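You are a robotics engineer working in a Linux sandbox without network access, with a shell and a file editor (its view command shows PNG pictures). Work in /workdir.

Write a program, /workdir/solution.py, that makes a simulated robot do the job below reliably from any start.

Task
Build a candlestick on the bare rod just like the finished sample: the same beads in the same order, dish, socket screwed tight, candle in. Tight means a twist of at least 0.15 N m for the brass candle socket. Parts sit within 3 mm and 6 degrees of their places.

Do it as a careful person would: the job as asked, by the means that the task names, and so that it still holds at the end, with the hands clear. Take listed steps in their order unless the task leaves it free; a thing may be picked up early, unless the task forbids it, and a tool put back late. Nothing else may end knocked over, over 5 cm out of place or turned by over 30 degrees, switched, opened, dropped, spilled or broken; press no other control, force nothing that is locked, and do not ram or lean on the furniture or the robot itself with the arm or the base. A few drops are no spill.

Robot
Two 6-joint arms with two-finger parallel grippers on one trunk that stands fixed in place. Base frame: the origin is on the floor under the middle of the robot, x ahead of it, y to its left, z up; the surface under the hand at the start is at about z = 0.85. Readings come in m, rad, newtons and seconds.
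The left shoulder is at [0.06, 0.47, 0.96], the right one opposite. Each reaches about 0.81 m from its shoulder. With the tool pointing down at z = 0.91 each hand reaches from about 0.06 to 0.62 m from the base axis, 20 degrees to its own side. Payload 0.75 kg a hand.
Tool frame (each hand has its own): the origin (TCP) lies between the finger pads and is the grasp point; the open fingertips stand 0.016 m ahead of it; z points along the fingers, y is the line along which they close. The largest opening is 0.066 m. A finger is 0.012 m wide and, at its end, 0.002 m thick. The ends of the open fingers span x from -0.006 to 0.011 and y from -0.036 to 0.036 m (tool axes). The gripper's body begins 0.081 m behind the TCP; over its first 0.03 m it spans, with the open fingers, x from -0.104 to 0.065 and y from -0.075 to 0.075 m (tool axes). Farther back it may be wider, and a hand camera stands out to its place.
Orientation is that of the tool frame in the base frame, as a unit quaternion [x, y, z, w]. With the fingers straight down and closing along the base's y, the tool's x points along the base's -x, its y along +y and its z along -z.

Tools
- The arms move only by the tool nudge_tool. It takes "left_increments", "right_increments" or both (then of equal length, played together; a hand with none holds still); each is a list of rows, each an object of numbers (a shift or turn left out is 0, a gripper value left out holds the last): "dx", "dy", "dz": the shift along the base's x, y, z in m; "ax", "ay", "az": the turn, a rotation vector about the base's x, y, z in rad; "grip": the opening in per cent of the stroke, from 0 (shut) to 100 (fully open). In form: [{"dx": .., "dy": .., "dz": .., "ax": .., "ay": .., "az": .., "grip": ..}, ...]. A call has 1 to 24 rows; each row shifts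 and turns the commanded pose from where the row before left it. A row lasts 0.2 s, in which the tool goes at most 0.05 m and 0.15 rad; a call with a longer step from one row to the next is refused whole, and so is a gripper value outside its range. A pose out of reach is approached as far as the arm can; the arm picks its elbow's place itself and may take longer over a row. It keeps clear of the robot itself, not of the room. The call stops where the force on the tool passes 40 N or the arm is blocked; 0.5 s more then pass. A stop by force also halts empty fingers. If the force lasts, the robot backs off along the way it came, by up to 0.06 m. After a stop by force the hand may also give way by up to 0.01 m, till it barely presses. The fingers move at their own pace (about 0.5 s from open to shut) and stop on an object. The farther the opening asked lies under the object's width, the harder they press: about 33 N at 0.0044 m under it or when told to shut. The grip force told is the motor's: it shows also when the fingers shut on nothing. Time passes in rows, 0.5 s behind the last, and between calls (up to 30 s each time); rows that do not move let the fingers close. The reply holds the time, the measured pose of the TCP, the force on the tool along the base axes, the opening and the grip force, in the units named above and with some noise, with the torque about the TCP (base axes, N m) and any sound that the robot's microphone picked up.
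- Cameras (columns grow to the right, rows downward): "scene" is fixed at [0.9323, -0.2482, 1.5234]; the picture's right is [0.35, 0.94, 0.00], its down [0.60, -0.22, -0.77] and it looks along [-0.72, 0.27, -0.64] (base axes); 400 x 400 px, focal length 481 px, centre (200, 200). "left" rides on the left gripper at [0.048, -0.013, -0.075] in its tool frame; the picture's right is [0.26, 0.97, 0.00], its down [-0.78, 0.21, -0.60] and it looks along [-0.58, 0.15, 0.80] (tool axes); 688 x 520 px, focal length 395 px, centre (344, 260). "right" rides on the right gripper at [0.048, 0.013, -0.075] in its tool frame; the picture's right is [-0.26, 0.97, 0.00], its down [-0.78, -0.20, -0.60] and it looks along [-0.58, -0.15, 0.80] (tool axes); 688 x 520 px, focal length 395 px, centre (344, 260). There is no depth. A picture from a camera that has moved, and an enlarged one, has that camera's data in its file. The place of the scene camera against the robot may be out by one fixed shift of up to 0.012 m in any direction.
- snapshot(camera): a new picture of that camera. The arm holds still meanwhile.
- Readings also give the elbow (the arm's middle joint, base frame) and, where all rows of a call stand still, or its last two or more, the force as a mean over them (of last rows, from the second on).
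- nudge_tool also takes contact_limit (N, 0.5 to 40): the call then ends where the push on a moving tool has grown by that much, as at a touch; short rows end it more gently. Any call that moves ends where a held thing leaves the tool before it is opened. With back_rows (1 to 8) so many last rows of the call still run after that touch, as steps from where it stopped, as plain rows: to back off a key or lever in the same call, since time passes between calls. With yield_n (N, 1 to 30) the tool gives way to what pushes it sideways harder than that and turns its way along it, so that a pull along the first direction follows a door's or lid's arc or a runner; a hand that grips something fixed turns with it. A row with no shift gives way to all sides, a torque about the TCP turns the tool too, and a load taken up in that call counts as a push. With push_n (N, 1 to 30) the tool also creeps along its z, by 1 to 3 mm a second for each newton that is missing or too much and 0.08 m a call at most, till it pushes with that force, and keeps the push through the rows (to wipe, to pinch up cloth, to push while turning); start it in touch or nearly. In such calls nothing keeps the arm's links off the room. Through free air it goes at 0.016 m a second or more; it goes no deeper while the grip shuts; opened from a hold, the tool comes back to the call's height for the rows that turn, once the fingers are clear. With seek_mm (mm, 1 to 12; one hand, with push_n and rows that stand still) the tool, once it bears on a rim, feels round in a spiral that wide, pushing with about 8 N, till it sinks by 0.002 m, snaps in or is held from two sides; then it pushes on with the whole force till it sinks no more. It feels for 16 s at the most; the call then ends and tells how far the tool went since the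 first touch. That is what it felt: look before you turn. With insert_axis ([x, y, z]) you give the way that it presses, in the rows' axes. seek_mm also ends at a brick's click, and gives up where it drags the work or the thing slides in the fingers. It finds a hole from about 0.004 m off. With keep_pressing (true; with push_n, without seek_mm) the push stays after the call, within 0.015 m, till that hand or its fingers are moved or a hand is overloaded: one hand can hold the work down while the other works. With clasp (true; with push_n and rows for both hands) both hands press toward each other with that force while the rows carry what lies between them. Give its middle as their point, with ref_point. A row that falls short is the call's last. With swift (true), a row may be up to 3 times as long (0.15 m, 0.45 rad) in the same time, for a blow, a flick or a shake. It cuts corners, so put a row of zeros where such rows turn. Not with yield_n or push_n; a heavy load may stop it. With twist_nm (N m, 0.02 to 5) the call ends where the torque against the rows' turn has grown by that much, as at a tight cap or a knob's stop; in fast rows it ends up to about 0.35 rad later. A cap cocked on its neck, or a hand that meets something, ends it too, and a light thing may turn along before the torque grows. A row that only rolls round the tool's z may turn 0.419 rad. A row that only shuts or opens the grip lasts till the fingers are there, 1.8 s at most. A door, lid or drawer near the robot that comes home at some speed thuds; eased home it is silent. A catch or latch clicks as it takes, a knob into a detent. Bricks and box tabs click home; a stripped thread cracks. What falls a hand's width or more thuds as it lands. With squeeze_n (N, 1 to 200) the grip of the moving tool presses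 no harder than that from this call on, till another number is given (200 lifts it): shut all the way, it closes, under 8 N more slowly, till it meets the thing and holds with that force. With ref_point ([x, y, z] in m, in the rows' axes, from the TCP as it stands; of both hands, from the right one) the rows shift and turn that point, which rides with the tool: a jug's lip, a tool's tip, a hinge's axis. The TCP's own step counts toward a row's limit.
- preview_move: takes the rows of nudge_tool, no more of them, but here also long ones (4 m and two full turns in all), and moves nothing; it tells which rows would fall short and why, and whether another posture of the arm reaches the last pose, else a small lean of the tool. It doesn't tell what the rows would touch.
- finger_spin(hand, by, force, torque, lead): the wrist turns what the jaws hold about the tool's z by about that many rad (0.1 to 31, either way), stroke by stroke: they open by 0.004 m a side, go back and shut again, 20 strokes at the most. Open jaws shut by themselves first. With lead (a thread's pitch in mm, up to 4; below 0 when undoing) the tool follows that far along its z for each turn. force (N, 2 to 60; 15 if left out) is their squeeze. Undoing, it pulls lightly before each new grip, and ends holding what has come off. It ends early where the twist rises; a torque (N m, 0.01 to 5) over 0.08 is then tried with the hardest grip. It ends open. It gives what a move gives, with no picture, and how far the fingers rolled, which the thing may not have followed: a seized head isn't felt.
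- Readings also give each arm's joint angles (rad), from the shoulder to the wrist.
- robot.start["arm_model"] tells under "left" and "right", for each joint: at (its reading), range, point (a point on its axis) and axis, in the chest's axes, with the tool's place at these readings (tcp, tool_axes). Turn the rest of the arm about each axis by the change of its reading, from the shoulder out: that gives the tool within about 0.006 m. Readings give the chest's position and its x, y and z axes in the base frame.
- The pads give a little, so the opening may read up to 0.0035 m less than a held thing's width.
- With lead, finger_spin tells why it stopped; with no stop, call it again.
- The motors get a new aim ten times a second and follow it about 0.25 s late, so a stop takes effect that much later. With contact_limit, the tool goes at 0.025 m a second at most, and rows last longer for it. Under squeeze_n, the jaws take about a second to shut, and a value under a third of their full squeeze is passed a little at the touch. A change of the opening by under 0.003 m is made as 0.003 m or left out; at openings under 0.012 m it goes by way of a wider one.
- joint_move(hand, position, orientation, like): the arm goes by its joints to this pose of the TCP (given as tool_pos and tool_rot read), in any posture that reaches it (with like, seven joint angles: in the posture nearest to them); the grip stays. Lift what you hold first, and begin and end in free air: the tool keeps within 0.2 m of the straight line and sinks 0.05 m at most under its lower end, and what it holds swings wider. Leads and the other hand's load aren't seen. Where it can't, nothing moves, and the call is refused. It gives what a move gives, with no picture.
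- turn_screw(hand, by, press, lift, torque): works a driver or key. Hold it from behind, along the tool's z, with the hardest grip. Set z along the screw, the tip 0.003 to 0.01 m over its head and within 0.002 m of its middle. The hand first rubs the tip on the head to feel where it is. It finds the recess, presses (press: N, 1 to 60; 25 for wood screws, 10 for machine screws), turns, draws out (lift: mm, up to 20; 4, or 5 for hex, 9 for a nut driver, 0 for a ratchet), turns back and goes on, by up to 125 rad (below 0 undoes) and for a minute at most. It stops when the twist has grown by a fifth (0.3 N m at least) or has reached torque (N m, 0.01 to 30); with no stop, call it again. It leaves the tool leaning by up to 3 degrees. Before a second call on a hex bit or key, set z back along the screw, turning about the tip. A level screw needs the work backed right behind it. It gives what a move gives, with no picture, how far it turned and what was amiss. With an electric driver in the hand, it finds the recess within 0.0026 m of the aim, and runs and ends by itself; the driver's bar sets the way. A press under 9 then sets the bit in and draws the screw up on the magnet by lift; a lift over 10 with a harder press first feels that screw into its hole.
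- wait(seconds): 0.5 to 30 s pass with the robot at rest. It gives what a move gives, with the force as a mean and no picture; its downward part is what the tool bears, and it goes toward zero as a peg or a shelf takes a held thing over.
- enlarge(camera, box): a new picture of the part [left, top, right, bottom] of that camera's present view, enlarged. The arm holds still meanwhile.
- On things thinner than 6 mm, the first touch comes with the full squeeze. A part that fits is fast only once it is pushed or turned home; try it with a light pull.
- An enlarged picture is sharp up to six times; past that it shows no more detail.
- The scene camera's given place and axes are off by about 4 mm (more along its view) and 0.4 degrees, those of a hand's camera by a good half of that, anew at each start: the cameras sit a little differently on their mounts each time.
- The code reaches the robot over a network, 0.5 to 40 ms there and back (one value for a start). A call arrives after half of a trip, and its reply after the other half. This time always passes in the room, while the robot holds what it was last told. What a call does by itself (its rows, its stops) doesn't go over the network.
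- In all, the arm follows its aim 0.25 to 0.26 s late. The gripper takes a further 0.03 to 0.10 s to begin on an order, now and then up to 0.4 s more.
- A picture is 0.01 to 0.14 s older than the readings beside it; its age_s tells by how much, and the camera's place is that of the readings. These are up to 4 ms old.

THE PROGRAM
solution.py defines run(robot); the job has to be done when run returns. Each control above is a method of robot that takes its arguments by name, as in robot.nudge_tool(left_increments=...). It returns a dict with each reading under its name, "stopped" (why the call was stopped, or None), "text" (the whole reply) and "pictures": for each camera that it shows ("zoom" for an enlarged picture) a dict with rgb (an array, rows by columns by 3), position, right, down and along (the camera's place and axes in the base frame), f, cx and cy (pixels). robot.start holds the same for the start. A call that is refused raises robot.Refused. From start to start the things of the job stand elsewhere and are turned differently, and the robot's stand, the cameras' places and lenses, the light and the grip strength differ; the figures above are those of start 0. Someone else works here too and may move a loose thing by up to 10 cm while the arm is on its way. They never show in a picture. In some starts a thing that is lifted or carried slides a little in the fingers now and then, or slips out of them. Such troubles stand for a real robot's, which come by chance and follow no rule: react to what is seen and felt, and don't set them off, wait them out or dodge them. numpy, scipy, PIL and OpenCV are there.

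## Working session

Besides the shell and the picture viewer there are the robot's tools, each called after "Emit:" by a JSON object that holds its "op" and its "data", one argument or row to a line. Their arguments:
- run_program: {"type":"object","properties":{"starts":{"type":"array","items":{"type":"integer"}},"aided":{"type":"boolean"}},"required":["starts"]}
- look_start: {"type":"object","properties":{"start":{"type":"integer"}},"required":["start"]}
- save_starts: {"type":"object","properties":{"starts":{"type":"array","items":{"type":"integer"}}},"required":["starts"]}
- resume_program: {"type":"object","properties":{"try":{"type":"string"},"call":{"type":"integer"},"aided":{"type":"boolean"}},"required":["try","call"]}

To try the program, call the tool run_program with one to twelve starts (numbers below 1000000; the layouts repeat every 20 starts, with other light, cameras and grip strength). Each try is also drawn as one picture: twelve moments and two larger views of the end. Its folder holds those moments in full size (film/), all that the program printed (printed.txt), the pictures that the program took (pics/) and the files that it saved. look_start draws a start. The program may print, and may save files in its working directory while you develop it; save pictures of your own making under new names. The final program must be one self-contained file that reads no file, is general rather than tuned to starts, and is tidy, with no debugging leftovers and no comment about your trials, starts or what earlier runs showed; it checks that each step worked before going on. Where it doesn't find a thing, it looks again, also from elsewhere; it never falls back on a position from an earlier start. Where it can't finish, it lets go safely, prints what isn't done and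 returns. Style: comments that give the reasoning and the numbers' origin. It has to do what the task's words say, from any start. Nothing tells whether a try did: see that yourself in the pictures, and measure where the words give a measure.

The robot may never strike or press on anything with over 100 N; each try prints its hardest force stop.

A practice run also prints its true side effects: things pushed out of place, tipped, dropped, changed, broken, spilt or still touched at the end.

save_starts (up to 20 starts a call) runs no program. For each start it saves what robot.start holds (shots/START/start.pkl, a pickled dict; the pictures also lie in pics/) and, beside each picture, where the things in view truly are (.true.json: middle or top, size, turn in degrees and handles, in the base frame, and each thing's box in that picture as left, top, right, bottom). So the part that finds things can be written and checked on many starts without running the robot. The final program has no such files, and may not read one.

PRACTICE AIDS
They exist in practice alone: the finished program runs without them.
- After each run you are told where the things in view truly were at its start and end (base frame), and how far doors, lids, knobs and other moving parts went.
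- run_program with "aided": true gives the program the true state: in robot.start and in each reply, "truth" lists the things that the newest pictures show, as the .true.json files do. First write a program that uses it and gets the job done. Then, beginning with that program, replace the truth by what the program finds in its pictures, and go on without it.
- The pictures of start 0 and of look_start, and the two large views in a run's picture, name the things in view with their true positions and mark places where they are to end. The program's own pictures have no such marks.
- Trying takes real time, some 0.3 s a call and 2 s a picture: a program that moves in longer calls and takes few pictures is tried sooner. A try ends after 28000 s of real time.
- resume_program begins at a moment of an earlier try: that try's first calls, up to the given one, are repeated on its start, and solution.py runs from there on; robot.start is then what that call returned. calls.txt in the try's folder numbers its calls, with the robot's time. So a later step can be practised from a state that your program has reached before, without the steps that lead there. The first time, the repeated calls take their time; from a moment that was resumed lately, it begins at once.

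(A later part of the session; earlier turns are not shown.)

```bash
cd /workdir && ls && wc -l src/*.py && cat dev/final.sh && diff -r src /tmp/src_046 | head -100
```

```text
__pycache__
ckpt_9008.pkl
dev
pics
runs
shots
solution.py
src
start0
    14 src/p0_head.py
   144 src/p1_parts.py
   281 src/p2_vision.py
   390 src/p3_arm.py
   153 src/p4_plan.py
   515 src/p5_room.py
   935 src/p6_job.py
    15 src/p7_run.py
  2447 total
#!/bin/bash
cd /workdir; python3 - <<'P'
import glob,re
parts=[''.join(l for l in open(f) if '#DEV' not in l).strip('\n') for f in sorted(glob.glob('src/p*.py'))]
text=parts[0]
for p in parts[1:]: text+=('\n\n' if text.endswith('"""') else '\n\n\n')+p
open('solution.py','w').write(text+'\n')
P
python3 -m py_compile solution.py; wc solution.py
diff -r src/p2_vision.py /tmp/src_046/p2_vision.py
206c206
< def fit_part(view, kind, centre, axis=UP, shift=0.01, lean=0.002, reach=0.006, rings=True):
---
> def fit_part(view, kind, centre, axis=UP, shift=0.01, lean=0.002, reach=0.006):
212c212
<         return model_edges(view, shape, c, a, inner=rings and (width < 0.004 * scale or width < 4))
---
>         return model_edges(view, shape, c, a, inner=width < 0.004 * scale or width < 4)
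diff -r src/p5_room.py /tmp/src_046/p5_room.py
112,113d111
<     # The dish's shadow can make its wall look 1.5 mm taller, so that its rim and its outline disagree.
<     fit_at = functools.partial(fit_part, view, kind, rings=kind != "dish")
115c113
<         fit = fit_at(centre, axis, *doubts)
---
>         fit = fit_part(view, kind, centre, axis, *doubts)
118c116
<             others = [fit_at(centre, axis, *doubts) for centre in around]
---
>             others = [fit_part(view, kind, centre, axis, *doubts) for centre in around]
```

```bash
cd /workdir && cat src/p5_room.py
```

```text
# ----------------------------------------------------------------------------------------
# The room: what stands where, and the calibration of arms and cameras against it.
# ----------------------------------------------------------------------------------------

# The heights of the rod and the sample are measured in pictures, like the parts' sizes.
FOOT_TOP = TABLE + SHAPES["foot"].height
ROD_TOP = TABLE + 0.1778
ROD_RADIUS = 0.003
STACK_TOP = TABLE + 0.164       # the beads fill the rod up to here; the rest is for dish and socket
SAMPLE_TOP = TABLE + 0.262
# The socket drops 4 mm on to the rod before its thread takes; six turns of 1 mm seat it.
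SOCKET_LOOSE, SOCKET_HOME = ROD_TOP - 0.004, ROD_TOP - 0.010
CANDLE_DEPTH = 0.018            # the sample's candle stands this deep in its socket
LOOSE = BEADS + ("candle", "socket", "dish")


class Overview:
    """The fixed camera."""

    # Its errors as described: the shift against the robot (m), and the turn (rad).
    SPREAD = np.array([0.008] * 3 + [0.006] * 3)

    def __init__(self, robot):
        self.robot, self.picture = robot, robot.start["pictures"]["scene"]
        self.white = white_of(self.picture["rgb"])
        self.read = np.array(self.picture["position"]), picture_axes(self.picture)
        self.errors, self.calibrated = np.zeros(6), False

    def camera_pose(self, t, R, errors=None):
        errors = self.errors if errors is None else errors
        return t + errors[:3], turn(errors[3:]) @ R

    def look(self):
        return View(self.robot.snapshot(camera="scene")["pictures"]["scene"], self, self.read)

    def look_at(self, points):
        box = box_around(self.picture, *self.camera_pose(*self.read), points)
        return View(self.robot.enlarge(camera="scene", box=box)["pictures"]["zoom"], self, self.read)


class Thing:
    """Something that rests on the table, as last seen."""

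    def __init__(self, kind, centre, axis=UP):
        self.kind, self.shape, self.centre, self.axis = kind, SHAPES[kind], np.array(centre), axis
        # Before it is measured: it rests on the table, but the candle may stand in its block.
        self.guess = np.r_[centre[:2], centre[2] if kind == "candle" else self.shape.rest(axis)]
        self.doubt = [0.1, 0.1, 0.005 if kind == "candle" else 0.0001]
        self.merit = 0          # of its clearest sighting
        self.unsure = False     # it may have fallen over, and has been seen only from afar
        self.tried = []         # the ways in which a hand has set out to take it

    def upright(self):
        return self.axis is UP

    def points(self):
        return circles(self.shape.profile, self.centre, self.axis, 16).reshape(-1, 3)

    def cylinder(self):
        points = self.points()
        radius = np.linalg.norm(points[:, :2] - self.centre[:2], axis=1).max()
        return (*self.centre[:2], radius, points[:, 2].max())


def column(x, y, radius, top, bottom=TABLE):
    """The corners of an upright cylinder."""
    return circles([(radius, bottom), (radius, top)], np.array([x, y, 0]), UP, 16).reshape(-1, 3)


def in_work_area(centres):
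    """Where a hand could get at a thing: the described reach, and 0.1 m more for a tilted hand."""
    x, y = centres[..., 0], centres[..., 1]
    return (x > 0.15) & (x < 0.72) & (np.abs(y) < 0.62)


def near(centre, radius):
    return lambda centres: np.linalg.norm(centres[..., :2] - centre[:2], axis=-1) < radius


def leaning(lean):
    """Axes that lean by this angle, 30 degrees apart."""
    return [about(2, a) @ about(1, lean) @ UP for a in np.arange(12) * np.pi / 6]


def fallen_axes(shape):
    """Ways other than upright in which a part may lie after a fall."""
    leans = [np.pi / 2] if shape.rolls else []
    leans += [1.1, 0.65] if shape is BALL else [0.9] if shape is SHAPES["socket"] else []     # 0.9: on its cone
    return [DOWN] * bool(shape.lands_on_head) + [axis for lean in leans for axis in leaning(lean)]


def shows_hollow(view, centre):
    """Whether the dish's hollow side is up: its rim is then a quarter brighter or darker than what
    lies just inside, while the marbling of its underside makes 6 %."""
    pixels = view.project(circles([(0.026, 0.0041), (0.0228, 0.0041)], centre, UP))
    rim, inside = pick(view.tone, pixels)[:, pick(view.free, pixels).min(axis=0) > 0.99, 0]
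    return len(rim) < 12 or np.mean(np.abs(rim - inside) > 0.065 * (rim + inside)) > 0.25


def search(view, kind, allowed, count=3, axis=UP):
    """Fits of a part at the likeliest places, each with a merit from 0 to 1, the best first.

    With a calibrated camera the part has to rest on the table, which tests its size.
    """
    fits, shape, stands = [], SHAPES[kind], axis is UP or axis is DOWN
    lean = 0.004 if stands else 0.25 if shape is BALL else (0.01, 0.01, 0.25)
    raised = kind == "candle" and axis is UP        # it may stand in its block
    if view.camera.calibrated:
        doubts = (0.02, 0.02, 0.005 if raised else 0.0015), lean, 0.003 if stands else 0.006
    else:
        doubts = 0.02, 0.04, 0.006
    # The dish's shadow can make its wall look 1.5 mm taller, so that its rim and its outline disagree.
    fit_at = functools.partial(fit_part, view, kind, rings=kind != "dish")
    for centre, _ in candidates(view, kind, allowed, count, axis):
        fit = fit_at(centre, axis, *doubts)
        if stands and 0.3 < fit.support < 0.85:         # its outline may have caught on a rim beside the true one
            around = circles([(0.005, 0)], fit.centre, UP, 6)[0]
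            others = [fit_at(centre, axis, *doubts) for centre in around]
            fit = max([fit] + [other for other in others if other.support > 0.85], key=lambda fit: fit.support)
        inside, outside, _ = np.ravel(match(view, kind, fit.centre[None], fit.axis))
        colour = np.clip(1.5 * inside - 0.6 * outside * (kind not in GREY), 0, 1)
        fit.merit = fit.support * min(1, fit.seen / 0.5) * colour
        # The outline hardly tells which way up it is; a ball's hole does, once it is 6 px wide.
        if shape.lands_on_head or shape is BALL and ROD_RADIUS * view.f > 3 * view.depth(centre):
            fit.merit *= 0.75 + 0.25 * (shows_hollow(view, fit.centre) == (axis is UP) if kind == "dish" else fit.hole)
        # Its direction is known far better than its distance, which the table's height gives.
        if not (view.camera.calibrated and raised):
            fit.centre = view.t + (fit.centre - view.t) * (centre[2] - view.t[2]) / (fit.centre[2] - view.t[2])
        if stands:
            fit.axis = axis
        fits.append(fit)
    return sorted(fits, key=lambda fit: -fit.merit)


def along_axis(view, image, places, heights, offsets):
    """An image's values over places on the table (places x heights), averaged over offsets to the side."""
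    places = np.atleast_2d(places) * [1, 1, 0]
    side = np.cross(UP, unit((view.t - places) * [1, 1, 0]))
    return np.mean([pick(image, view.project((places + offset * side)[:, None] + heights[:, None] * UP))
                    for offset in offsets], axis=0)


def rod_likeness(view, kind, places, heights, beside):
    """How much each place looks like having a thin brass rod over it."""
    left, middle, right = (along_axis(view, view.like(kind), places, heights, (d - 0.001, d, d + 0.001))
                           for d in (-beside, 0, beside))
    return np.clip(middle - np.maximum(left, right), 0, 1).mean(axis=1)


def fit_rod(view, xy, bottom):
    """Fits the rod's bare part, from a height up; the fit's centre is the tip."""
    length = (ROD_TOP - bottom) / MM
    shape = Shape([(3, 0), (3, length - 1.2), (1.9, length)])
    tip = np.r_[xy[:2], ROD_TOP]
    shifts = np.arange(-0.008, 0.008, 0.0003)
    places = tip + shifts[:, None] * unit(np.cross(UP, tip - view.t))
    likeness = rod_likeness(view, "rod", places, np.linspace(bottom, ROD_TOP, 20), 0.0045)
    tip = places[np.argmax(np.convolve(likeness, np.ones(7), "same") * np.exp(-(shifts / 0.012) ** 2) - np.abs(shifts))]

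    def edges_at(centre, axis, reach):
        points, normals, sorts = model_edges(view, shape, centre - shape.height / 2 * axis, axis, inner=False)
        real = (centre - points) @ axis < shape.height - 0.0005     # its lower end is no edge
        return points[real], normals[real], sorts[real]

    return fit_edges(view, "rod", edges_at, tip, UP, [0.0015] * 3 + [0.006] * 3, 0.0022 * view.f / view.depth(tip))


def likely_feet(view, level, allowed):
    """Places where a grey disc lies under beads that reach up to `level`, and a bare rod above."""
    places = grid(np.arange(0.15, 0.72, 0.004), np.arange(-0.62, 0.62, 0.004), [(TABLE + FOOT_TOP) / 2])
    places = places[allowed(places)]
    heights = np.linspace(FOOT_TOP + 0.005, ROD_TOP - 0.02, 14)
    beaded, bare = heights[heights < level], heights[heights > level + 0.01]
    coloured = np.max([view.like(kind) for kind in BEADS if kind != "black"], axis=0)
    scores = np.zeros(len(places))
    for i in np.array_split(np.arange(len(places)), 4):
        if len(beaded):
            scores[i] += along_axis(view, coloured, places[i], beaded, (-0.012, 0, 0.012)).sum(axis=1)
        if len(bare):
            scores[i] += rod_likeness(view, "far rod", places[i], bare, 0.009) * len(bare)
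    best = np.argsort(-scores)[:1500]
    inside, _, contrast = match(view, "foot", places[best], blur=3)
    return peaks(places[best], scores[best] / len(heights) * inside * contrast, 0.03, 0.03, 3)


def read_beads(view, foot):
    """The beads on a candlestick from the bottom up, or None where they don't add up.

    Each colour is sought along the axis as the camera sees it. There is one loose bead of
    each colour, so the colours that show most clearly are taken till the rod is full.
    """
    slope = (view.t[2] - TABLE - 0.1) / flat(view.t - foot)
    # Seen from above, a bead's front covers the axis lower down than the bead sits.
    heights = np.arange(FOOT_TOP - 0.012 * slope, STACK_TOP - 0.028 * slope, 0.0005)
    found = []
    for kind in BEADS:
        like = along_axis(view, view.like(kind), foot, heights, (-0.008, -0.004, 0.004, 0.008))[0]
        like = np.convolve(like, np.ones(13) / 13, "same")          # over 6 mm, half the thinnest bead
        found.append((like.max(), heights[like > 0.9 * like.max()].mean() if like.max() else 0, kind))
    order, level = [], FOOT_TOP
    for clearness, height, kind in sorted(found, reverse=True):
        if clearness > 0.2 and level < STACK_TOP - 0.004:
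            order.append((height, kind))
            level += SHAPES[kind].height
    return [kind for _, kind in sorted(order)] if abs(level - STACK_TOP) < 0.004 else None


class Sighting:
    """The direction in which a camera saw a thing's middle."""

    def __init__(self, view, thing, fit):
        self.camera, self.read, self.thing = view.camera, view.read, thing
        local = (fit.centre - view.t) @ view.R
        self.bearing = local[:2] / local[2]
        # An outline gives its middle to a third of a pixel, and its model is good to 0.15 mm.
        self.doubt = np.hypot(0.3 / view.f, 0.00015 / local[2]) / (fit.support * fit.seen)


def calibrate(cameras, sightings):
    """Finds the errors of arms and cameras, and the things' places, that suit all sightings.

    Gauss-Newton steps, in which sightings that miss count ever less: they are mistakes, or
    the thing has been moved.
    """
    things = list(dict.fromkeys(s.thing for s in sightings))
    first = np.cumsum([0] + [len(camera.errors) for camera in cameras])
    spread = np.concatenate([camera.SPREAD for camera in cameras] + [thing.doubt for thing in things])
    for width in (100, 25, 8, 3, 2, 2):
        known = np.concatenate([camera.errors for camera in cameras] + [thing.centre - thing.guess for thing in things])
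        normal, pull = np.diag(spread ** -2.0), -known / spread ** 2
        for camera, offset in zip(cameras, first):
            own = [s for s in sightings if s.camera is camera]
            if not own:
                continue
            read = [np.array(part) for part in zip(*(s.read for s in own))]
            centres, bearings, doubts = map(np.array, zip(*((s.thing.centre, s.bearing, [s.doubt]) for s in own)))

            def misses(change, shift):
                t, R = camera.camera_pose(*read, camera.errors + change)
                local = np.einsum("ni,nij->nj", centres + shift - t, R)
                return (local[:, :2] / local[:, 2:] - bearings) / doubts

            miss, slopes = misses(0, 0), np.zeros((len(own), 2, len(spread)))
            for i, change in enumerate(np.eye(len(camera.errors)) * 1e-5):
                slopes[:, :, offset + i] = (misses(change, 0) - miss) / 1e-5
            places = first[-1] + 3 * np.array([things.index(s.thing) for s in own])
            for i, shift in enumerate(np.eye(3) * 1e-5):
                slopes[np.arange(len(own)), :, places + i] = (misses(0, shift) - miss) / 1e-5
            weighted = slopes / (1 + np.sum(miss ** 2, axis=1) / width ** 2)[:, None, None]
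            normal += weighted.reshape(-1, len(spread)).T @ slopes.reshape(-1, len(spread))
            pull -= weighted.reshape(-1, len(spread)).T @ miss.ravel()
            if width == 2: log_misses(camera, own, miss)  #DEV
        step = np.linalg.solve(normal, pull)
        for camera, change in zip(cameras, np.split(step, first[1:])):
            camera.errors = camera.errors + change
        for thing, shift in zip(things, step[first[-1]:].reshape(-1, 3)):
            thing.centre = thing.centre + shift


class Room:
    """What is known of the table, kept up to date from every picture."""

    def __init__(self, robot):
        self.arms = left, right = [Arm(robot, name) for name in HANDS]
        left.other, right.other = right, left
        self.scene = Overview(robot)
        self.things = {}        # the loose parts on the table and the block, by kind
        self.cups, self.block_votes = [], []
        self.missed = []        # what a hand came for and didn't find
        self.foot = self.sample = None
        self.built = []         # the kinds on the rod, from the bottom up
        self.socket_level = SOCKET_LOOSE    # the height of the socket's bottom on the rod
        self.steadier = None    # the arm that holds the foot down
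        self.ground = None      # the outline of the places at which things were found
        self.sightings = []

    # --- what stands in the way

    def level(self):
        """The height on which the next bead comes to rest."""
        return FOOT_TOP + sum(SHAPES[kind].height for kind in self.built if kind in BEADS)

    def seat(self, kind):
        """Where the middle of the next part comes to rest."""
        bottom = {"socket": self.socket_level, "candle": self.top()[2] - CANDLE_DEPTH}.get(kind, self.level())
        return np.r_[self.foot.centre[:2], bottom + SHAPES[kind].height / 2]

    def top(self):
        """Where the next part goes on: the rod's tip, or the socket's mouth."""
        height = self.socket_level + SHAPES["socket"].height if "socket" in self.built else ROD_TOP
        return np.r_[self.foot.centre[:2], height]

    def fit_top(self, view, guess):
        if "socket" in self.built:
            half = SHAPES["socket"].height / 2 * UP
            fit = fit_part(view, "socket", guess - half, UP, (0.004, 0.004, 0.002), 0.006, 0.005)
            fit.centre = fit.centre + half
            return fit
        return fit_rod(view, guess, max(ROD_TOP - 0.04, self.level() + 0.005))

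    def candlestick(self):
        """The work so far, as cylinders."""
        if self.foot is None:
            return []
        x, y = self.foot.centre[:2]
        parts = [self.foot.cylinder(), (x, y, ROD_RADIUS, ROD_TOP), (x, y, 0.025, self.level())]
        tops = {"dish": self.level() + 0.009, "socket": ROD_TOP + 0.032, "candle": SAMPLE_TOP}
        return parts + [(x, y, SHAPES[kind].radius, top) for kind, top in tops.items() if kind in self.built]

    def the_sample(self):
        if self.sample is None:
            return []
        x, y = self.sample.centre[:2]
        return [self.sample.cylinder(), (x, y, 0.028, ROD_TOP), (x, y, 0.014, SAMPLE_TOP)]

    def obstacles(self, without=None):
        others = [thing.cylinder() for thing in [*self.things.values(), *self.cups] if thing is not without]
        others += self.the_sample() + (skyline(self.steadier) if self.steadier else [])
        return others + ([] if without is self.foot else self.candlestick())

    def hide_arms(self, view):
        for arm in self.arms:
            for body in arm.bodies():
                view.block(body, view.f * (0.0015 if arm.calibrated else 0.006))
        view.keep()
        return view

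    def hide_known(self, view, kind, centre=None):
        """Leaves free only what can be this kind: what other things show is theirs.

        Where the part's place is known, things behind it can't hide it.
        """
        view.clear()
        bodies = [thing.points() for thing in [*self.things.values(), *self.cups] if thing.kind != kind]
        bodies += [column(*cylinder) for cylinder in self.the_sample() + self.candlestick()]
        for body in bodies:
            if centre is None or flat(body.mean(axis=0) - view.t) < flat(centre - view.t):
                view.block(body)
        return view

    # --- finding things

    def overview(self):
        return self.hide_arms(self.scene.look())

    def close_up(self, view, centre, radius, height):
        """The fixed camera's view enlarged about a place; a hand's view is near enough as it is."""
        if view.camera is not self.scene:
            view.clear()
            return view
        around = column(*centre[:2], radius + 0.022, centre[2] + 0.55 * height, centre[2] - 0.55 * height)
        return self.hide_arms(self.scene.look_at(around))

    def find_foot(self, view, level, other=None, area=in_work_area, least=0.5):
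        """The foot whose beads reach up to `level`, leaving out the other foot, or None.

        A foot in plain view has a merit of over 0.5; clutter has up to 0.35.
        """
        def allowed(places):
            return area(places) & (True if other is None else ~near(other.centre, 0.09)(places))

        view.clear()
        for centre, _ in likely_feet(view, level, allowed):
            close = self.close_up(view, centre, 0.057, SHAPES["foot"].height)
            close.block(column(*centre[:2], 0.02 if level > FOOT_TOP else ROD_RADIUS, ROD_TOP, FOOT_TOP))
            fits = search(close, "foot", near(centre, 0.035), 2)
            if fits: log("  find foot", fits[0].centre * 1e3, "merit %.2f" % fits[0].merit)  #DEV
            if fits and fits[0].merit > least:
                return Thing("foot", fits[0].centre)
        return None

    def find_part(self, view, kind, fallen=False, area=in_work_area):
        """Tries the likeliest places of a view in close-ups; tells whether the part is found."""
        def allowed(places):        # where a hand has twice found nothing, a view from afar is misled
            errors = sum(near(thing.centre, 0.03)(places) for thing in self.missed if thing.kind == kind)
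            return area(places) & ((errors < 2) | (np.linalg.norm(places - view.t, axis=-1) < 0.45))

        self.things.pop(kind, None)
        shape, best, least = SHAPES[kind], None, 0.35 if view.camera is self.scene else 0.5
        axes = fallen_axes(shape) if fallen else []
        self.hide_known(view, kind)
        places = [place for axis in [UP] + axes[:7] for place in candidates(view, kind, allowed, 3, axis)]
        for centre, _ in places and peaks(*map(np.array, zip(*places)), 1.5 * shape.radius, 0, 3):
            close = self.close_up(view, centre, 0.05 if axes else 1.1 * shape.radius, shape.height)
            self.hide_known(close, kind, centre)
            for axis in [UP] + axes:
                for fit in search(close, kind, near(centre, 0.05 if axes else 0.02), 1, axis):
                    log("  find", kind, fit.centre * 1e3, fit.axis * 100, "merit %.2f" % fit.merit)  #DEV
                    if axis is not UP and axis is not DOWN:     # of so many toppled poses some suit by chance
                        fit.merit = 1.5 * fit.merit - 0.55
                    if fit.merit > least and allowed(fit.centre):
                        best, least = (close, fit), fit.merit
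                if axis is UP and least > 0.85:
                    break
            if least > 0.8:
                break
        if best:
            self.record(kind, *best)
            self.things[kind].unsure = bool(axes) and view.depth(best[1].centre) > 0.25
        return bool(best)

    def knows(self, kind):
        """Whether a part has been seen clearly: it then has a merit of over 0.7, and clutter up to 0.4."""
        return kind in self.things and self.things[kind].merit > 0.5

    def find_cups(self, view):
        """The fixed camera doesn't see them all. Other things score up to 0.3 in its view, 0.65 in a hand's."""
        self.hide_known(view, "cup")
        for _ in range(6):
            for centre, score in candidates(view, "cup", lambda places: in_work_area(places) & (places[:, 0] > 0.3), 1):
                if score > (0.45 if view.camera is self.scene else 0.7):
                    self.cups = [cup for cup in self.cups if flat(cup.centre - centre) > 0.05] + [Thing("cup", centre)]
                    view.block(self.cups[-1].points(), 2)

    def find_block(self, view):
        """Paper cups look much like the candle's block, so all views so far vote on its place."""
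        self.block_votes += candidates(self.hide_known(view, "block"), "block", in_work_area, 1)
        if self.block_votes:
            places, scores = map(np.array, zip(*self.block_votes))
            backing = (np.linalg.norm(places[:, None] - places, axis=2) < 0.03) * scores ** 2
            self.things["block"] = Thing("block", np.average(places, axis=0, weights=max(backing, key=sum)))

    def record(self, kind, view, fit):
        """Notes a sighting. A thing has been moved if it lies 3 mm and half a degree off that line of sight."""
        thing = self.things.get(kind)
        if thing and view.camera.calibrated:
            way = thing.centre - view.t
            if np.linalg.norm(np.cross(way, unit(fit.centre - view.t))) > 0.003 + 0.009 * np.linalg.norm(way):
                thing = None
        if thing is None:
            thing = self.things[kind] = Thing(kind, fit.centre, fit.axis)
        thing.merit = max(thing.merit, fit.merit)
        if not thing.upright():
            thing.centre, thing.axis = fit.centre, fit.axis
        elif fit.support > 0.6 and fit.seen > 0.55:
            self.sightings.append(Sighting(view, thing, fit))

    def survey(self):
        """Finds whatever isn't yet measured well, the things with the plainest colours first."""
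        view, measured = self.overview(), {sighting.thing for sighting in self.sightings}
        self.find_cups(view)
        for kind in LOOSE:
            if self.things.get(kind) not in measured:
                self.find_part(view, kind)
        self.find_block(view)
        found = [thing for kind, thing in self.things.items() if kind == "block" or self.knows(kind)]
        self.ground = cv2.convexHull(np.float32([thing.centre[:2] for thing in found + [self.foot, self.sample]]))

    def inland(self, place):
        """How far a place lies inside the ground that is known to be table."""
        return cv2.pointPolygonTest(self.ground, tuple(place[:2]), True)

    def follow_foot(self, view, foot, level, other):
        """A candlestick's foot: the same, unless the view shows that it has been moved."""
        view.clear()
        view.block(column(*foot.centre[:2], 0.025, ROD_TOP, FOOT_TOP))
        fit = fit_part(view, "foot", foot.centre, UP, (0.004, 0.004, 0.001), 0.002, 0.006)
        if fit.support < 0.85 or flat(fit.centre - foot.centre) > 0.002: log("  stands seen %.2f sup %.2f" % (fit.seen, fit.support), (fit.centre - foot.centre) * 1e3)  #DEV
        if fit.seen < 0.3 or (fit.support > 0.75 and flat(fit.centre - foot.centre) < 0.003):
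            return foot
        # It goes 0.1 m at most, and there a hand may hide part of it.
        found = self.find_foot(view, level, other, near(foot.centre, 0.13), least=0.3)
        return found if found and flat(found.centre - foot.centre) > 0.003 else foot

    def check(self):
        """Finds anew what has left its place; returns how far the farthest thing has gone."""
        view, before = self.overview(), (self.sample, self.foot)
        self.sample = self.follow_foot(view, self.sample, STACK_TOP, self.foot)
        self.foot = self.follow_foot(view, self.foot, self.level(), self.sample)
        moves = [flat(now.centre - then.centre) for now, then in zip((self.sample, self.foot), before)]
        for kind, thing in list(self.things.items()):
            if kind in LOOSE:
                self.hide_known(view, kind, thing.centre)
                fit = fit_part(view, kind, thing.centre, thing.axis, 0.001, 0.002, 0.005)
                inside = match(view, kind, thing.centre[None], thing.axis)[0][0]
                if inside < 0.35 and fit.seen > 0.3: log("  check", kind, "seen %.2f sup %.2f inside %.2f" % (fit.seen, fit.support, inside), (fit.centre - thing.centre) * 1e3)  #DEV
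                if fit.seen > 0.6 and inside < 0.35 and fit.support < 0.9:      # a whole outline needs no colour
                    found = self.find_part(view, kind, fallen=not thing.upright())
                    moves.append(flat(self.things[kind].centre - thing.centre) if found else np.inf)
                    if moves[-1] < 0.004:       # it only shows badly
                        self.things[kind] = thing
        return max(moves)

    def shows_seated(self, view, kind):
        """Whether a view shows this part in its place on the candlestick."""
        shape, seat = SHAPES[kind], self.seat(kind)
        view = self.close_up(view, seat, shape.radius, shape.height)
        fit = fit_part(view, kind, seat, UP, 0.003, 0.02, 0.004)
        inside, miss = match(view, kind, fit.centre[None], fit.axis)[0][0], fit.centre - seat
        log("   seated sup %.2f seen %.2f inside %.2f" % (fit.support, fit.seen, inside), miss * 1e3, "lean %.3f" % angle(fit.axis, UP))  #DEV
        return fit.seen > 0.5 and fit.support > 0.5 and inside > 0.35 and abs(miss[2]) < 0.003 and flat(miss) < 0.006

    # --- looking with the hands

    def observe(self, view, kinds):
        """Looks for known things in a hand's view, and improves the calibration by them.

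        An arm that isn't calibrated yet may see them 60 mm off their places.
        """
        fits, rough = {}, not view.camera.calibrated
        for kind in kinds:
            thing = self.things.get(kind)
            if thing and view.shows(thing.centre, -60 * rough):
                if not rough:
                    self.hide_known(view, kind, thing.centre)
                for fit in search(view, kind, near(thing.centre, 0.06 if rough else 0.015), 1, thing.axis):
                    whole = not rough and min(fit.support, fit.seen) > 0.8      # glare can wash its colour out
                    if fit.merit > (0.25 if whole else 0.55):
                        self.record(kind, view, fit)
                        fits[kind] = fit
        calibrate([*self.arms, self.scene], self.sightings)
        for arm in self.arms:
            arm.set_read(*arm.read)
        view.t, view.R = view.camera.camera_pose(*view.read)
        return fits
```

```bash
cd /workdir && sed -n 1,480p src/p6_job.py
```

```text
# ----------------------------------------------------------------------------------------
# The job.
# ----------------------------------------------------------------------------------------

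# Out of the fixed camera's way, with the fingertips higher than the sample.
PARK = {"left": np.array([0.21, 0.36, 1.14, -0.4, 0]), "right": np.array([0.23, -0.38, 1.14, 0.4, 0])}
FINGER_FRONT = 0.0093           # the fingertips reach this far along the tool's x
PINCH = np.array([0.004, 0, TIP - 0.007])       # the middle of where the fingers bear on a part
# Yaws that are tried, against the arm's own heading: at the candlestick, and among the things on the table.
SWINGS, TURNS = np.arange(-1.35, 1.36, 0.15), np.arange(-3, 3.01, 0.1)
# A grip is named by the hand's tilt when the part is upright. The first suits best; more tilt
# reaches farther. A toppled candle or socket needs the hand nearly level, or has to be turned round first.
GRIPS = (0.6, 0.45, 0.3, 0.7, 0.8)
TOPPLED_GRIPS = (1.1, 1.25, 1.4, 1.55, 1.9, 2.2, -1.0, -1.3)
STEEP_GRIPS = (0.15, 0, -0.15, -0.3)        # only to get a part out from between tall things
TURNING_GRIPS = (2.4, 2.5, 2.6, 2.7)        # for a part that is upside down: the hand leans back as far as it can
TIGHT = 0.15                    # N m, as the task asks
# The foot turns along at about that twist, so one hand holds it down (N). The other presses only to
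# follow the thread, since that uses up its fingers' hold (11 to 18 N); alone it has to press more.
FOOT_PRESS, THREAD_PRESS, LONE_PRESS = 12, 2.5, 4
FOOT_JAWS = 0.05                # two fingertips this far apart keep the foot from spinning about them
SHOVE, SHOVE_JAWS = 0.045, 0.012    # a part is pushed this far to get a finger past it, and cradled by this opening
BODY = 0.081                    # the gripper's body begins this far behind the TCP

# A way to take a thing off the table; its shape tells where the fingers close on it.
Take = collections.namedtuple("Take", "merit pose arm grip shape")


def hold_offset(shape, tilt):
    """Where the TCP lies from an upright part's middle: ahead and up.

    The fingers meet a round part on an upright line, and cover most of it when their lowest
    corner lies on that line. They keep 1.8 mm over the table.
    """
    x = FINGER_FRONT * np.clip(tilt / 0.5, 0, 1)
    lowest = TIP * np.cos(tilt) + FINGER_FRONT * np.maximum(np.sin(tilt), 0)
    return x * np.cos(tilt) - TIP * np.sin(tilt), lowest + max(0.0018, shape.grip - 0.007) - shape.height / 2


def holding(shape, centre, yaw, tilt):
    """The poses in which the hand holds an upright part whose middle is at `centre`."""
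    yaw, tilt = np.broadcast_arrays(yaw, tilt)
    ahead, up = hold_offset(shape, tilt)
    x, y = ahead * np.cos(yaw) - shape.aside * np.sin(yaw), ahead * np.sin(yaw) + shape.aside * np.cos(yaw)
    return np.stack([centre[0] + x, centre[1] + y, centre[2] + up, yaw, tilt], -1)


def grasps(arm, thing, grip, shape):
    """The poses in which an arm could take a thing off the table with this grip."""
    if thing.upright():
        return holding(shape, thing.centre, arm.heading(thing.centre) + TURNS, grip)
    if thing.axis is DOWN:
        mirrored = thing.centre + (shape.height - 2 * shape.grip) * UP      # the same place on the part is taken
        return holding(shape, mirrored, arm.heading(thing.centre) + TURNS, grip - np.pi)
    poses = []
    for axis, sense in itertools.product([thing.axis, -thing.axis][:1 + shape.reversible], (1, -1)):
        lean = angle(axis, UP)
        if thing.kind in BEADS and lean < 1.7:      # set down within 0.45 rad of upright, a bead rights itself
            lean = min(lean, 1.25)
        yaw, tilt = arm.facing(thing.centre, np.arctan2(sense * axis[1], sense * axis[0])), grip - sense * lean
        middle = thing.centre + (shape.grip - shape.height / 2) * axis
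        poses.append(np.r_[middle - tool_axes(yaw, tilt) @ PINCH, yaw, tilt])
    return np.array(poses)


def moved(poses, back=0.0, up=0.0, away=0.0):
    """Poses drawn back along the fingers, lifted, and drawn away on the level."""
    poses = np.array(poses, float)
    yaw, tilt = poses[..., 3], poses[..., 4]
    level = away + back * np.sin(tilt)
    poses[..., :3] += np.stack([-level * np.cos(yaw), -level * np.sin(yaw), up + back * np.cos(tilt)], -1)
    return poses


def over_table(poses):
    """How far the gripper's body stays over the table: its camera on one side, its block on the other."""
    corners = np.array([[0.065, 0, -0.068], [-0.104, 0, -BODY]])
    return poses[:, 2] + np.min(tool_axes(poses[:, 3], poses[:, 4])[:, 2] @ corners.T, axis=1) - TABLE


def place_and_axes(pose):
    return pose[:3], tool_axes(pose[3], pose[4])


def hover_gap(shape, tilt):
    """The gap under a held part at which both cameras see the rod's tip 8 mm clear of it."""
    ahead, up = hold_offset(shape, tilt)
    x, _, z = CAMERA_PLACE["left"]
    behind, above = x * np.cos(tilt) - z * np.sin(tilt) - ahead, up - x * np.sin(tilt) - z * np.cos(tilt)
    r, height = shape.profile.T
    hidden = np.max((above - height) * behind / (behind - r)) - above - shape.height / 2
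    hidden_from_afar = np.max(0.85 * r - height) - shape.height / 2     # as seen from 40 degrees above
    return 0.008 + max(hidden, hidden_from_afar)


def at_socket(centre, yaw, tilt):
    """The poses for screwing: no table is in the way, so tilted fingers can reach up to 5 mm deeper."""
    return moved(holding(SHAPES["socket"], centre, yaw, tilt), away=-0.001 - 0.004 * min(tilt / 0.6, 1))


def with_tips_at(x, y, z, yaws, tilt):
    """The poses in which the fingertips' lowest edge lies at a place."""
    x, y, z, yaws, tilts = np.broadcast_arrays(x, y, z, yaws, tilt)
    return np.c_[np.c_[x, y, z] - tool_axes(yaws, tilts) @ [FINGER_FRONT, 0, TIP], yaws, tilts]


def on_foot(centre, yaws):
    """The poses in which the fingertips rest on the foot, midway between its rim and the lowest bead.

    At a tilt of 0.95 the gripper's body passes the dish, and its camera the table, by over 15 mm.
    """
    return with_tips_at(centre[0] - 0.035 * np.cos(yaws), centre[1] - 0.035 * np.sin(yaws), TABLE + 0.019, yaws, 0.95)


def best_of(takes, at_goal):
    """The take that does best at both ends of the way, or None; `at_goal` gives its merit at the far one."""
    takes = [take._replace(merit=take.merit + at_goal(take.arm, take.grip, take.shape)) for take in takes]
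    return max((take for take in takes if take.merit > -np.inf), key=lambda take: take.merit, default=None)


def name_of(kind):
    return kind + " bead" if kind in BEADS else kind


def jaw_width(shape):
    """The opening in which a part has 10 mm on each side, as far as the hand opens."""
    return min(OPEN, shape.width + 0.02)


def holds(arm, shape):
    """Whether the opening suits the part; it may read 3.5 mm less than the part's width."""
    return -0.005 < arm.width - shape.width < 0.002


class Gauge:
    """Tells from the wrist's readings how hard the socket resists.

    They hold the joints' friction, which is the same at the same place of each stroke.
    """

    NOISE = 0.028               # N m, the scatter of readings while nothing resists
    BEARING, PROOF = 0.02, TIGHT + 0.01     # the friction itself is known to about 0.01 N m

    def __init__(self):
        self.readings = []      # of the present stroke: the angle in it, and the reading
        self.idle = []          # the same, from strokes in which nothing resisted

    def twist(self):
        """The twist that is sure: the best mean of a run of readings, less three times its noise."""
        if not self.idle:
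            return 0
        twists = [reading - np.mean([idle for at, idle in self.idle if abs(at - place) < 0.5])
                  for place, reading in self.readings]
        self.twists = twists  #DEV
        return max(np.mean(twists[i:j]) - 3 * self.NOISE / np.sqrt(j - i)
                   for i, j in itertools.combinations(range(len(twists) + 1), 2))


class Job:
    def __init__(self, robot):
        self.robot, self.room = robot, Room(robot)
        self.arms = self.room.arms
        self.parked = []
        self.to_do = ["beads", "dish", "socket", "candle"]
        self.failures = 0       # how often a held part has failed to go on
        self.twist = None       # the least that the socket has been tightened with

    # --- getting about

    def move(self, arm, goal):
        """Goes over the rod if possible, since the candlestick may be moved while the hand is on its way.

        At 0.12 m/s the arm strays by up to 8 mm; a narrower way is taken slowly, and only if there is no other.
        """
        below = TIP + 0.01 if arm.load is None else 0.008 + np.max(-(arm.load.points() @ arm.R.T)[:, 2])
        for least, floor in itertools.product((0.008, 0.003), (ROD_TOP + below, TABLE + 0.09)):
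            way = find_way(arm, arm.pose(), goal, cloud_of(arm), self.room.obstacles(), floor, least)
            if way is not None:
                self.parked = [other for other in self.parked if other is not arm]
                return travel(arm, way, step=3 * least)
            log("   no way over", floor, least)  #DEV
        raise Setback("there is no free way")

    def go(self, arm, goal):
        if arm.other is not self.room.steadier:
            self.park(arm.other)
        self.move(arm, goal)

    def park(self, arm):
        if arm not in self.parked:
            self.move(arm, PARK[arm.name])
            self.parked.append(arm)

    def clear_view(self):
        """Nothing is known yet, so the hands rise over everything before they draw back."""
        for arm in self.arms:
            here = arm.pose()
            travel(arm, [here, np.r_[here[:2], 1.15, here[3:]], PARK[arm.name]])
        self.parked = list(self.arms)

    def free_poses(self, arm, z, swing, tilt):
        """Poses at a height with room all round; `swing` is the hand's yaw against the arm's."""
        places = grid(np.arange(0.16, 0.5, 0.02), np.arange(-0.44, 0.45, 0.02), [z])
        poses = np.c_[places, arm.heading(places) + swing, np.full(len(places), tilt)]
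        poses = poses[reach_margin(arm, poses) > 0.015]
        return poses[clearance(arm, poses, hand_points(OPEN), self.room.obstacles()) > 0.035]

    # --- looking

    def views(self):
        """Views of the table, ever more troublesome: the fixed camera's, then the hands' from above."""
        yield self.room.overview()
        for arm in self.arms:
            self.park(arm)
        yield self.room.overview()
        unseen = grid(np.arange(0.2, 0.65, 0.03), np.arange(-0.55, 0.56, 0.03), [TABLE])
        for arm, swing in itertools.product(self.arms, (0, 0.7, -0.7)):
            poses = self.free_poses(arm, SAMPLE_TOP + 0.035, swing, 0.15)
            if len(poses):
                seen, distance = arm.would_see(poses, unseen)
                best = np.argmax(np.sum(seen / distance, axis=1))
                unseen = unseen[~seen[best] | (distance[best] > 0.4)]
                self.go(arm, poses[best])
                yield arm.look()

    def find_foot(self, level, other):
        for view in self.views():
            foot = self.room.find_foot(view, level, other)
            if foot:
                return foot
        raise GiveUp("a candlestick can't be found")

    def survey(self):
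        self.room.sample = self.find_foot(STACK_TOP, None)
        self.room.foot = self.find_foot(FOOT_TOP, self.room.sample)
        self.room.survey()

    def locate(self, kind, loose=False):
        """Finds where a part has got to: True on the candlestick (unless it is known to be `loose`), else False."""
        if not loose and any(self.room.shows_seated(arm.look(), kind) for arm in self.arms if arm not in self.parked):
            return True
        doubtful = []           # these count only if no view shows anything better
        for count, view in enumerate(self.views()):
            if not loose and self.room.shows_seated(view, kind):
                return True
            if count and self.room.find_part(view, kind, fallen=True):      # in the first, a hand may hide it
                # Out there are the table's cream edges, which reach a merit of 0.85 as a candle.
                far_out = self.room.inland(self.room.things[kind].centre) < -0.05
                if self.room.knows(kind) and not (far_out and self.room.things[kind].merit < 0.88):
                    return False
                doubtful.append(self.room.things.pop(kind))
        if not doubtful:
            raise GiveUp("the %s can't be found" % name_of(kind))
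        self.room.things[kind] = max(doubtful, key=lambda thing: thing.merit)
        return False

    def learn_errors(self, arm):
        """Looks at the beads from poses that differ in every joint, to find the arm's errors."""
        been = []
        for z, swing, tilt in ((1.08, 0, 0), (1.06, -0.7, 0.3), (0.98, -0.5, 0.6), (1.06, 0.1, 0.6),
                               (0.99, 0.7, 0.3), (0.98, 0.3, 0)):
            poses = self.free_poses(arm, z, swing, tilt)
            beads = [thing.centre for thing in self.room.things.values() if thing.kind in BEADS]
            seen, distance = arm.would_see(poses, np.array(beads))
            merit = np.sqrt(np.sum(seen * np.minimum(1, 0.2 / distance), axis=1))
            for pose in been:
                merit -= 0.5 * np.exp(-np.sum((poses - pose)[:, :2] ** 2, axis=1) / 0.1 ** 2)
            been.append(poses[np.argmax(merit)])
            self.go(arm, been[-1])
            view = arm.look()
            self.room.observe(view, BEADS)
            self.room.find_cups(view)
            self.room.find_block(view)
            log("cal", arm.name, been[-1] * 1e3, "miss", np.median(MISS.get(arm.name, 0)).round(2), arm.errors[:6] * 1e3)  #DEV
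        arm.calibrated = self.room.scene.calibrated = True

    def read_order(self, foot):
        """The beads on a candlestick, read from the side by the nearer hand."""
        points = np.array([np.r_[foot.centre[:2], z] for z in np.linspace(FOOT_TOP, STACK_TOP, 8)])
        arm = min(self.arms, key=lambda arm: flat(arm.shoulder - foot.centre))
        for swing in (0, 0.4, -0.4):
            poses = np.vstack([self.free_poses(arm, z, swing, 0.65) for z in (0.98, 1.01)])
            seen, distance = arm.would_see(poses, points)
            self.go(arm, poses[np.argmax(seen.sum(axis=1) - 10 * np.abs(distance.mean(axis=1) - 0.22))])
            order = read_beads(arm.look(), foot.centre)
            log("order", order)  #DEV
            if order:
                return order
        raise Setback("the order of the beads can't be read")

    # --- choosing arm and posture

    def best_pose(self, arm, stages, cloud, others, least_reach):
        """Of some moves, each given by its stages, the merit and first pose of that with the most room."""
        reach = np.min([reach_margin(arm, stage) for stage in stages], axis=0)
        gap = np.where(reach > least_reach, 1.0, 0.0)
        for stage in stages:
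            left = gap > 0.003      # that much room covers the calibration's error
            if left.any():
                gap[left] = np.minimum(gap[left], clearance(arm, stage[left], cloud, others))
        swing = np.abs(stages[0][:, 3] - arm.heading(stages[0]))
        # 15 mm of room and 30 mm of spare reach are plenty.
        merit = np.minimum(gap / 0.015, 1) + 0.5 * np.minimum(reach / 0.03, 1) - 0.2 * swing
        merit[gap <= 0.003] = -np.inf
        return merit.max(), stages[0][np.argmax(merit)]

    def at_table(self, thing, arm, grip, shape):
        """The merit and the pose with which an arm can take a thing, or set it down."""
        poses = grasps(arm, thing, grip, shape)
        poses = poses[over_table(poses) > 0.013]
        if not len(poses):
            return -np.inf, None
        stages = [moved(poses, back=back) for back in (0, 0.015, 0.03, 0.05)] + [moved(poses, up=0.04)]
        return self.best_pose(arm, stages, hand_points(jaw_width(shape)), self.room.obstacles(without=thing), 0.006)

    def at_rod(self, arm, kind, grip):
        """The merit and the pose from which an arm can put a part on the candlestick."""
        room, shape = self.room, SHAPES[kind]
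        if not -0.1 < grip < 1.7:
            return -np.inf, None
        poses = holding(shape, room.top() + shape.height / 2 * UP, arm.heading(room.top()) + SWINGS, grip)
        low = moved(poses, up=-self.depth_for(kind, grip))
        stages = [moved(poses, up=hover_gap(shape, grip) + 0.005), low, moved(low, away=0.05)]
        return self.best_pose(arm, stages, hand_points(jaw_width(shape)), room.obstacles(without=room.foot), 0.01)

    def depth_for(self, kind, grip):
        """How far below the top the hand takes a part: to its seat, or till the rod nears the palm."""
        shape = SHAPES[kind]
        seat = self.room.top()[2] - self.room.seat(kind)[2] + shape.height / 2
        # A level hand has the rod beside its palm, but its camera hangs toward the table.
        palm = (BODY - 0.012) / np.cos(grip) if grip < 0.9 else 0.05
        return min(seat, palm + hold_offset(shape, grip)[1] + shape.height / 2)

    def takes(self, thing, relay=False):
        """The ways to take a thing off the table; one that has failed on it counts less, and twice not at all."""
        grips = GRIPS + (STEEP_GRIPS * relay if thing.upright() else TOPPLED_GRIPS)
        grips = TURNING_GRIPS if thing.axis is DOWN else grips
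        shapes = [thing.shape] + DISH_BY_WALL * (relay and thing.kind == "dish" and thing.upright())
        for way in itertools.product(self.arms, grips, shapes):
            (merit, pose), (_, grip, shape), failed = self.at_table(thing, *way), way, thing.tried.count(way)
            if merit > -np.inf and failed < 2:
                yield Take(merit - abs(grip - GRIPS[0]) - 0.5 * (abs(shape.side) + failed), pose, *way)

    def free_places(self, kind, lean=0.0, lift=0.0):
        """Where a part could be let go: between the places at which things have stood, central ones first."""
        shape = SHAPES[kind]
        places = grid(np.arange(0.2, 0.6, 0.025), np.arange(-0.4, 0.4, 0.025), [TABLE + 0.005])
        places = places[[self.room.inland(place) > 0.005 for place in places]]
        gaps = gap_to(places[:, None], self.room.obstacles(without=self.room.things.get(kind)))
        gaps -= np.hypot(*shape.profile.T).max() if lean else shape.radius
        places = places[gaps > np.clip(np.percentile(gaps, 94), 0.008, 0.025)]      # 25 mm unless the table is crowded
        return [Thing(kind, np.r_[x, y, shape.rest(axis) + lift], axis)
                for x, y, _ in sorted(places, key=lambda place: abs(place[1]) + 0.5 * place[0])
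                for axis in (leaning(lean)[::2] if lean else [UP])]

    def relay(self, kind, at_rod):
        """Puts a part where an arm that reaches the candlestick can take it; a bead is stood up as well."""
        thing = self.room.things.pop(kind)
        takes, options = list(self.takes(thing, relay=True)), []
        for place in self.free_places(kind, 0 if thing.upright() or kind in BEADS else np.pi / 2) if takes else []:
            first = best_of(takes, lambda *way: self.at_table(place, *way)[0])
            second = first and best_of(self.takes(place), at_rod)
            options += [(first.merit + second.merit, place, first)] if second else []
            if len(options) == 12:
                break
        self.room.things[kind] = thing
        if not options:
            return self.get_out(thing)
        _, place, take = max(options, key=lambda option: option[0])
        log("relay", kind, place.centre * 1e3, take.grip, take.shape.side)  #DEV
        self.pick_up(thing, take)
        self.set_down(take.arm, place, self.at_table(place, *take[2:])[1])

    def get_out(self, thing):
        """Brings a part into the open. One that is upside down ends upright, or on its side if it rolls."""
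        # With a turning grip, 0.1 rad more make it drop 8 mm farther.
        take = best_of(self.takes(thing, relay=True), lambda _, grip, __: -4 * grip * (thing.axis is DOWN))
        if take is None:
            return self.shove(thing)
        log("get out", thing.kind, take.grip)  #DEV
        self.pick_up(thing, take)
        self.put_away(take.arm)

    def shoves(self, thing):
        """The ways to push a part toward more room: merit, arm, first pose, and the fingertips' shift."""
        room, cloud, others = self.room, hand_points(SHOVE_JAWS), self.room.obstacles(without=thing)
        for way, arm, tilt in itertools.product(leaning(np.pi / 2), self.arms, (0, 0.3, 0.6)):
            gaps = gap_to(thing.points() + np.linspace(0, SHOVE, 6)[:, None, None] * way, others)
            inland = room.inland(thing.centre + SHOVE * way) > min(room.inland(thing.centre), 0)
            behind = thing.centre - (thing.cylinder()[2] + 0.015) * way
            shift = (np.min((thing.points() - behind) @ way) + SHOVE) * way
            poses = with_tips_at(*behind[:2], TABLE + 0.005, arm.heading(behind) + TURNS, tilt)
            poses = poses[clearance(arm, poses, cloud, [thing.cylinder()]) > 0.003]
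            if len(poses) and inland and gaps.min() > min(gaps[0], 0.003) - 0.003:
                stages = [moved(poses, back=back) for back in (0, 0.025, 0.05)]
                stages += [poses + share * np.r_[shift, 0, 0] for share in (0.25, 0.5, 0.75, 1)]
                merit, pose = self.best_pose(arm, stages, cloud, others, 0.006)
                yield merit + 2 * min(gaps[-1] / 0.02, 1), arm, pose, shift

    def shove(self, thing):
        """Pushes a part that no hand can take, at 20 mm a second so that it doesn't roll on."""
        merit, arm, pose, shift = max(self.shoves(thing), key=lambda way: way[0], default=[-np.inf] * 4)
        if merit == -np.inf:    # it may be something else that looks like it, so the search goes on elsewhere
            self.room.missed += 2 * [self.room.things.pop(thing.kind)]
            raise Setback("no hand can get at the %s" % name_of(thing.kind))
        log("shove", thing.kind, arm.name, pose * 1e3, shift * 1e3, "merit %.2f" % merit)  #DEV
        self.come_to(thing, arm, pose)
        arm.grip(SHOVE_JAWS)
        for back in (0.02, 0):
            self.reach_to(arm, moved(pose, back=back), 0.002)
        del self.room.things[thing.kind]
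        arm.straight(arm.p + shift, step=0.004)
        arm.straight(*place_and_axes(moved(arm.pose(), back=0.05)), step=0.01)

    # --- picking up and setting down

    def reach_to(self, arm, pose, leeway):
        """Moves straight to a pose, and makes sure that nothing has held the hand back."""
        arm.straight(*place_and_axes(pose), step=0.008)
        arm.settle(*place_and_axes(pose), leeway, height=leeway)
        if np.linalg.norm(arm.p - pose[:3]) > leeway + 0.003:
            raise Setback("something is in the hand's way")

    def come_to(self, thing, arm, planned):
        """Brings a hand to 50 mm short of its pose at a part, and sees from there that the part is as thought."""
        kind = thing.kind
        self.go(arm, moved(planned, back=0.05))
        view = arm.look()
        fits = self.room.observe(view, LOOSE)
        log("pick", kind, arm.name, "yaw %.2f tilt %.2f" % tuple(planned[3:]), thing.centre * 1e3, kind in fits and ((fits[kind].centre - thing.centre) * 1e3, round(fits[kind].merit, 2)), len(fits), "miss", np.median(MISS[arm.name]).round(2))  #DEV
        # If the hand has missed it here before, and yet it has been seen here clearly, that has to do.
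        vouched = thing.merit > 0.85 and any(flat(other.centre - thing.centre) < 0.005 for other in self.room.missed)
        if kind not in fits and not vouched:
            self.room.missed.append(self.room.things.pop(kind))
        if thing.unsure and not vouched and not (thing.upright() and kind in fits and fits[kind].merit > 0.8):
            self.room.find_part(view, kind, fallen=True, area=near(thing.centre, 0.1))
        if self.room.things.get(kind) is not thing:
            raise Setback("it isn't where it was")
        if self.room.check() > 0.008 or self.room.things.get(kind) is not thing:
            raise Setback("things have been moved")

    def pick_up(self, thing, take):
        kind, (_, planned, arm, grip, shape) = thing.kind, take
        thing.tried.append((arm, grip, shape))
        self.come_to(thing, arm, planned)
        arm.grip(jaw_width(shape))
        goal = min(grasps(arm, thing, grip, shape), key=lambda pose: np.abs(pose - planned)[3:].sum())
        for back, leeway in ((0.03, 0.002), (0.006, 0.0015), (0, 0.001)):
            self.reach_to(arm, moved(goal, back=back), leeway)
        arm.grip(0, squeeze_n=15)
        arm.rest()
        log("   width %.1f" % (arm.width * 1e3), "of %.1f" % (shape.width * 1e3), (arm.p - goal[:3]) * 1e3)  #DEV
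        del self.room.things[kind]
        if not holds(arm, shape):
            raise Setback("the fingers missed it")
        x, _, z = arm.R.T @ (thing.centre - arm.p)      # the closing fingers have drawn it to their middle
        arm.load = Thing(kind, (x, -shape.aside, z), tool_axes(0, grip).T @ UP)
        arm.load.shape = shape
        arm.straight(arm.p + 0.04 * UP, step=0.01)

    def fetch(self, kind):
        """Takes a part from the table; returns the arm that holds it."""
        at_rod = functools.cache(lambda arm, grip, _: self.at_rod(arm, kind, grip)[0])
        for _ in range(4):
            thing = self.room.things[kind]
            take = best_of(self.takes(thing), at_rod)
            if take and (thing.upright() or kind not in BEADS):     # a toppled bead hides its hole
                self.pick_up(thing, take)
                return take.arm
            if thing.axis is DOWN:
                self.get_out(thing)
            else:
                self.relay(kind, at_rod)
            self.locate(kind, loose=True)       # it may have rocked or rolled
        raise Setback("it is out of reach")

    def set_down(self, arm, place, pose):
        self.go(arm, moved(pose, up=0.04))
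```

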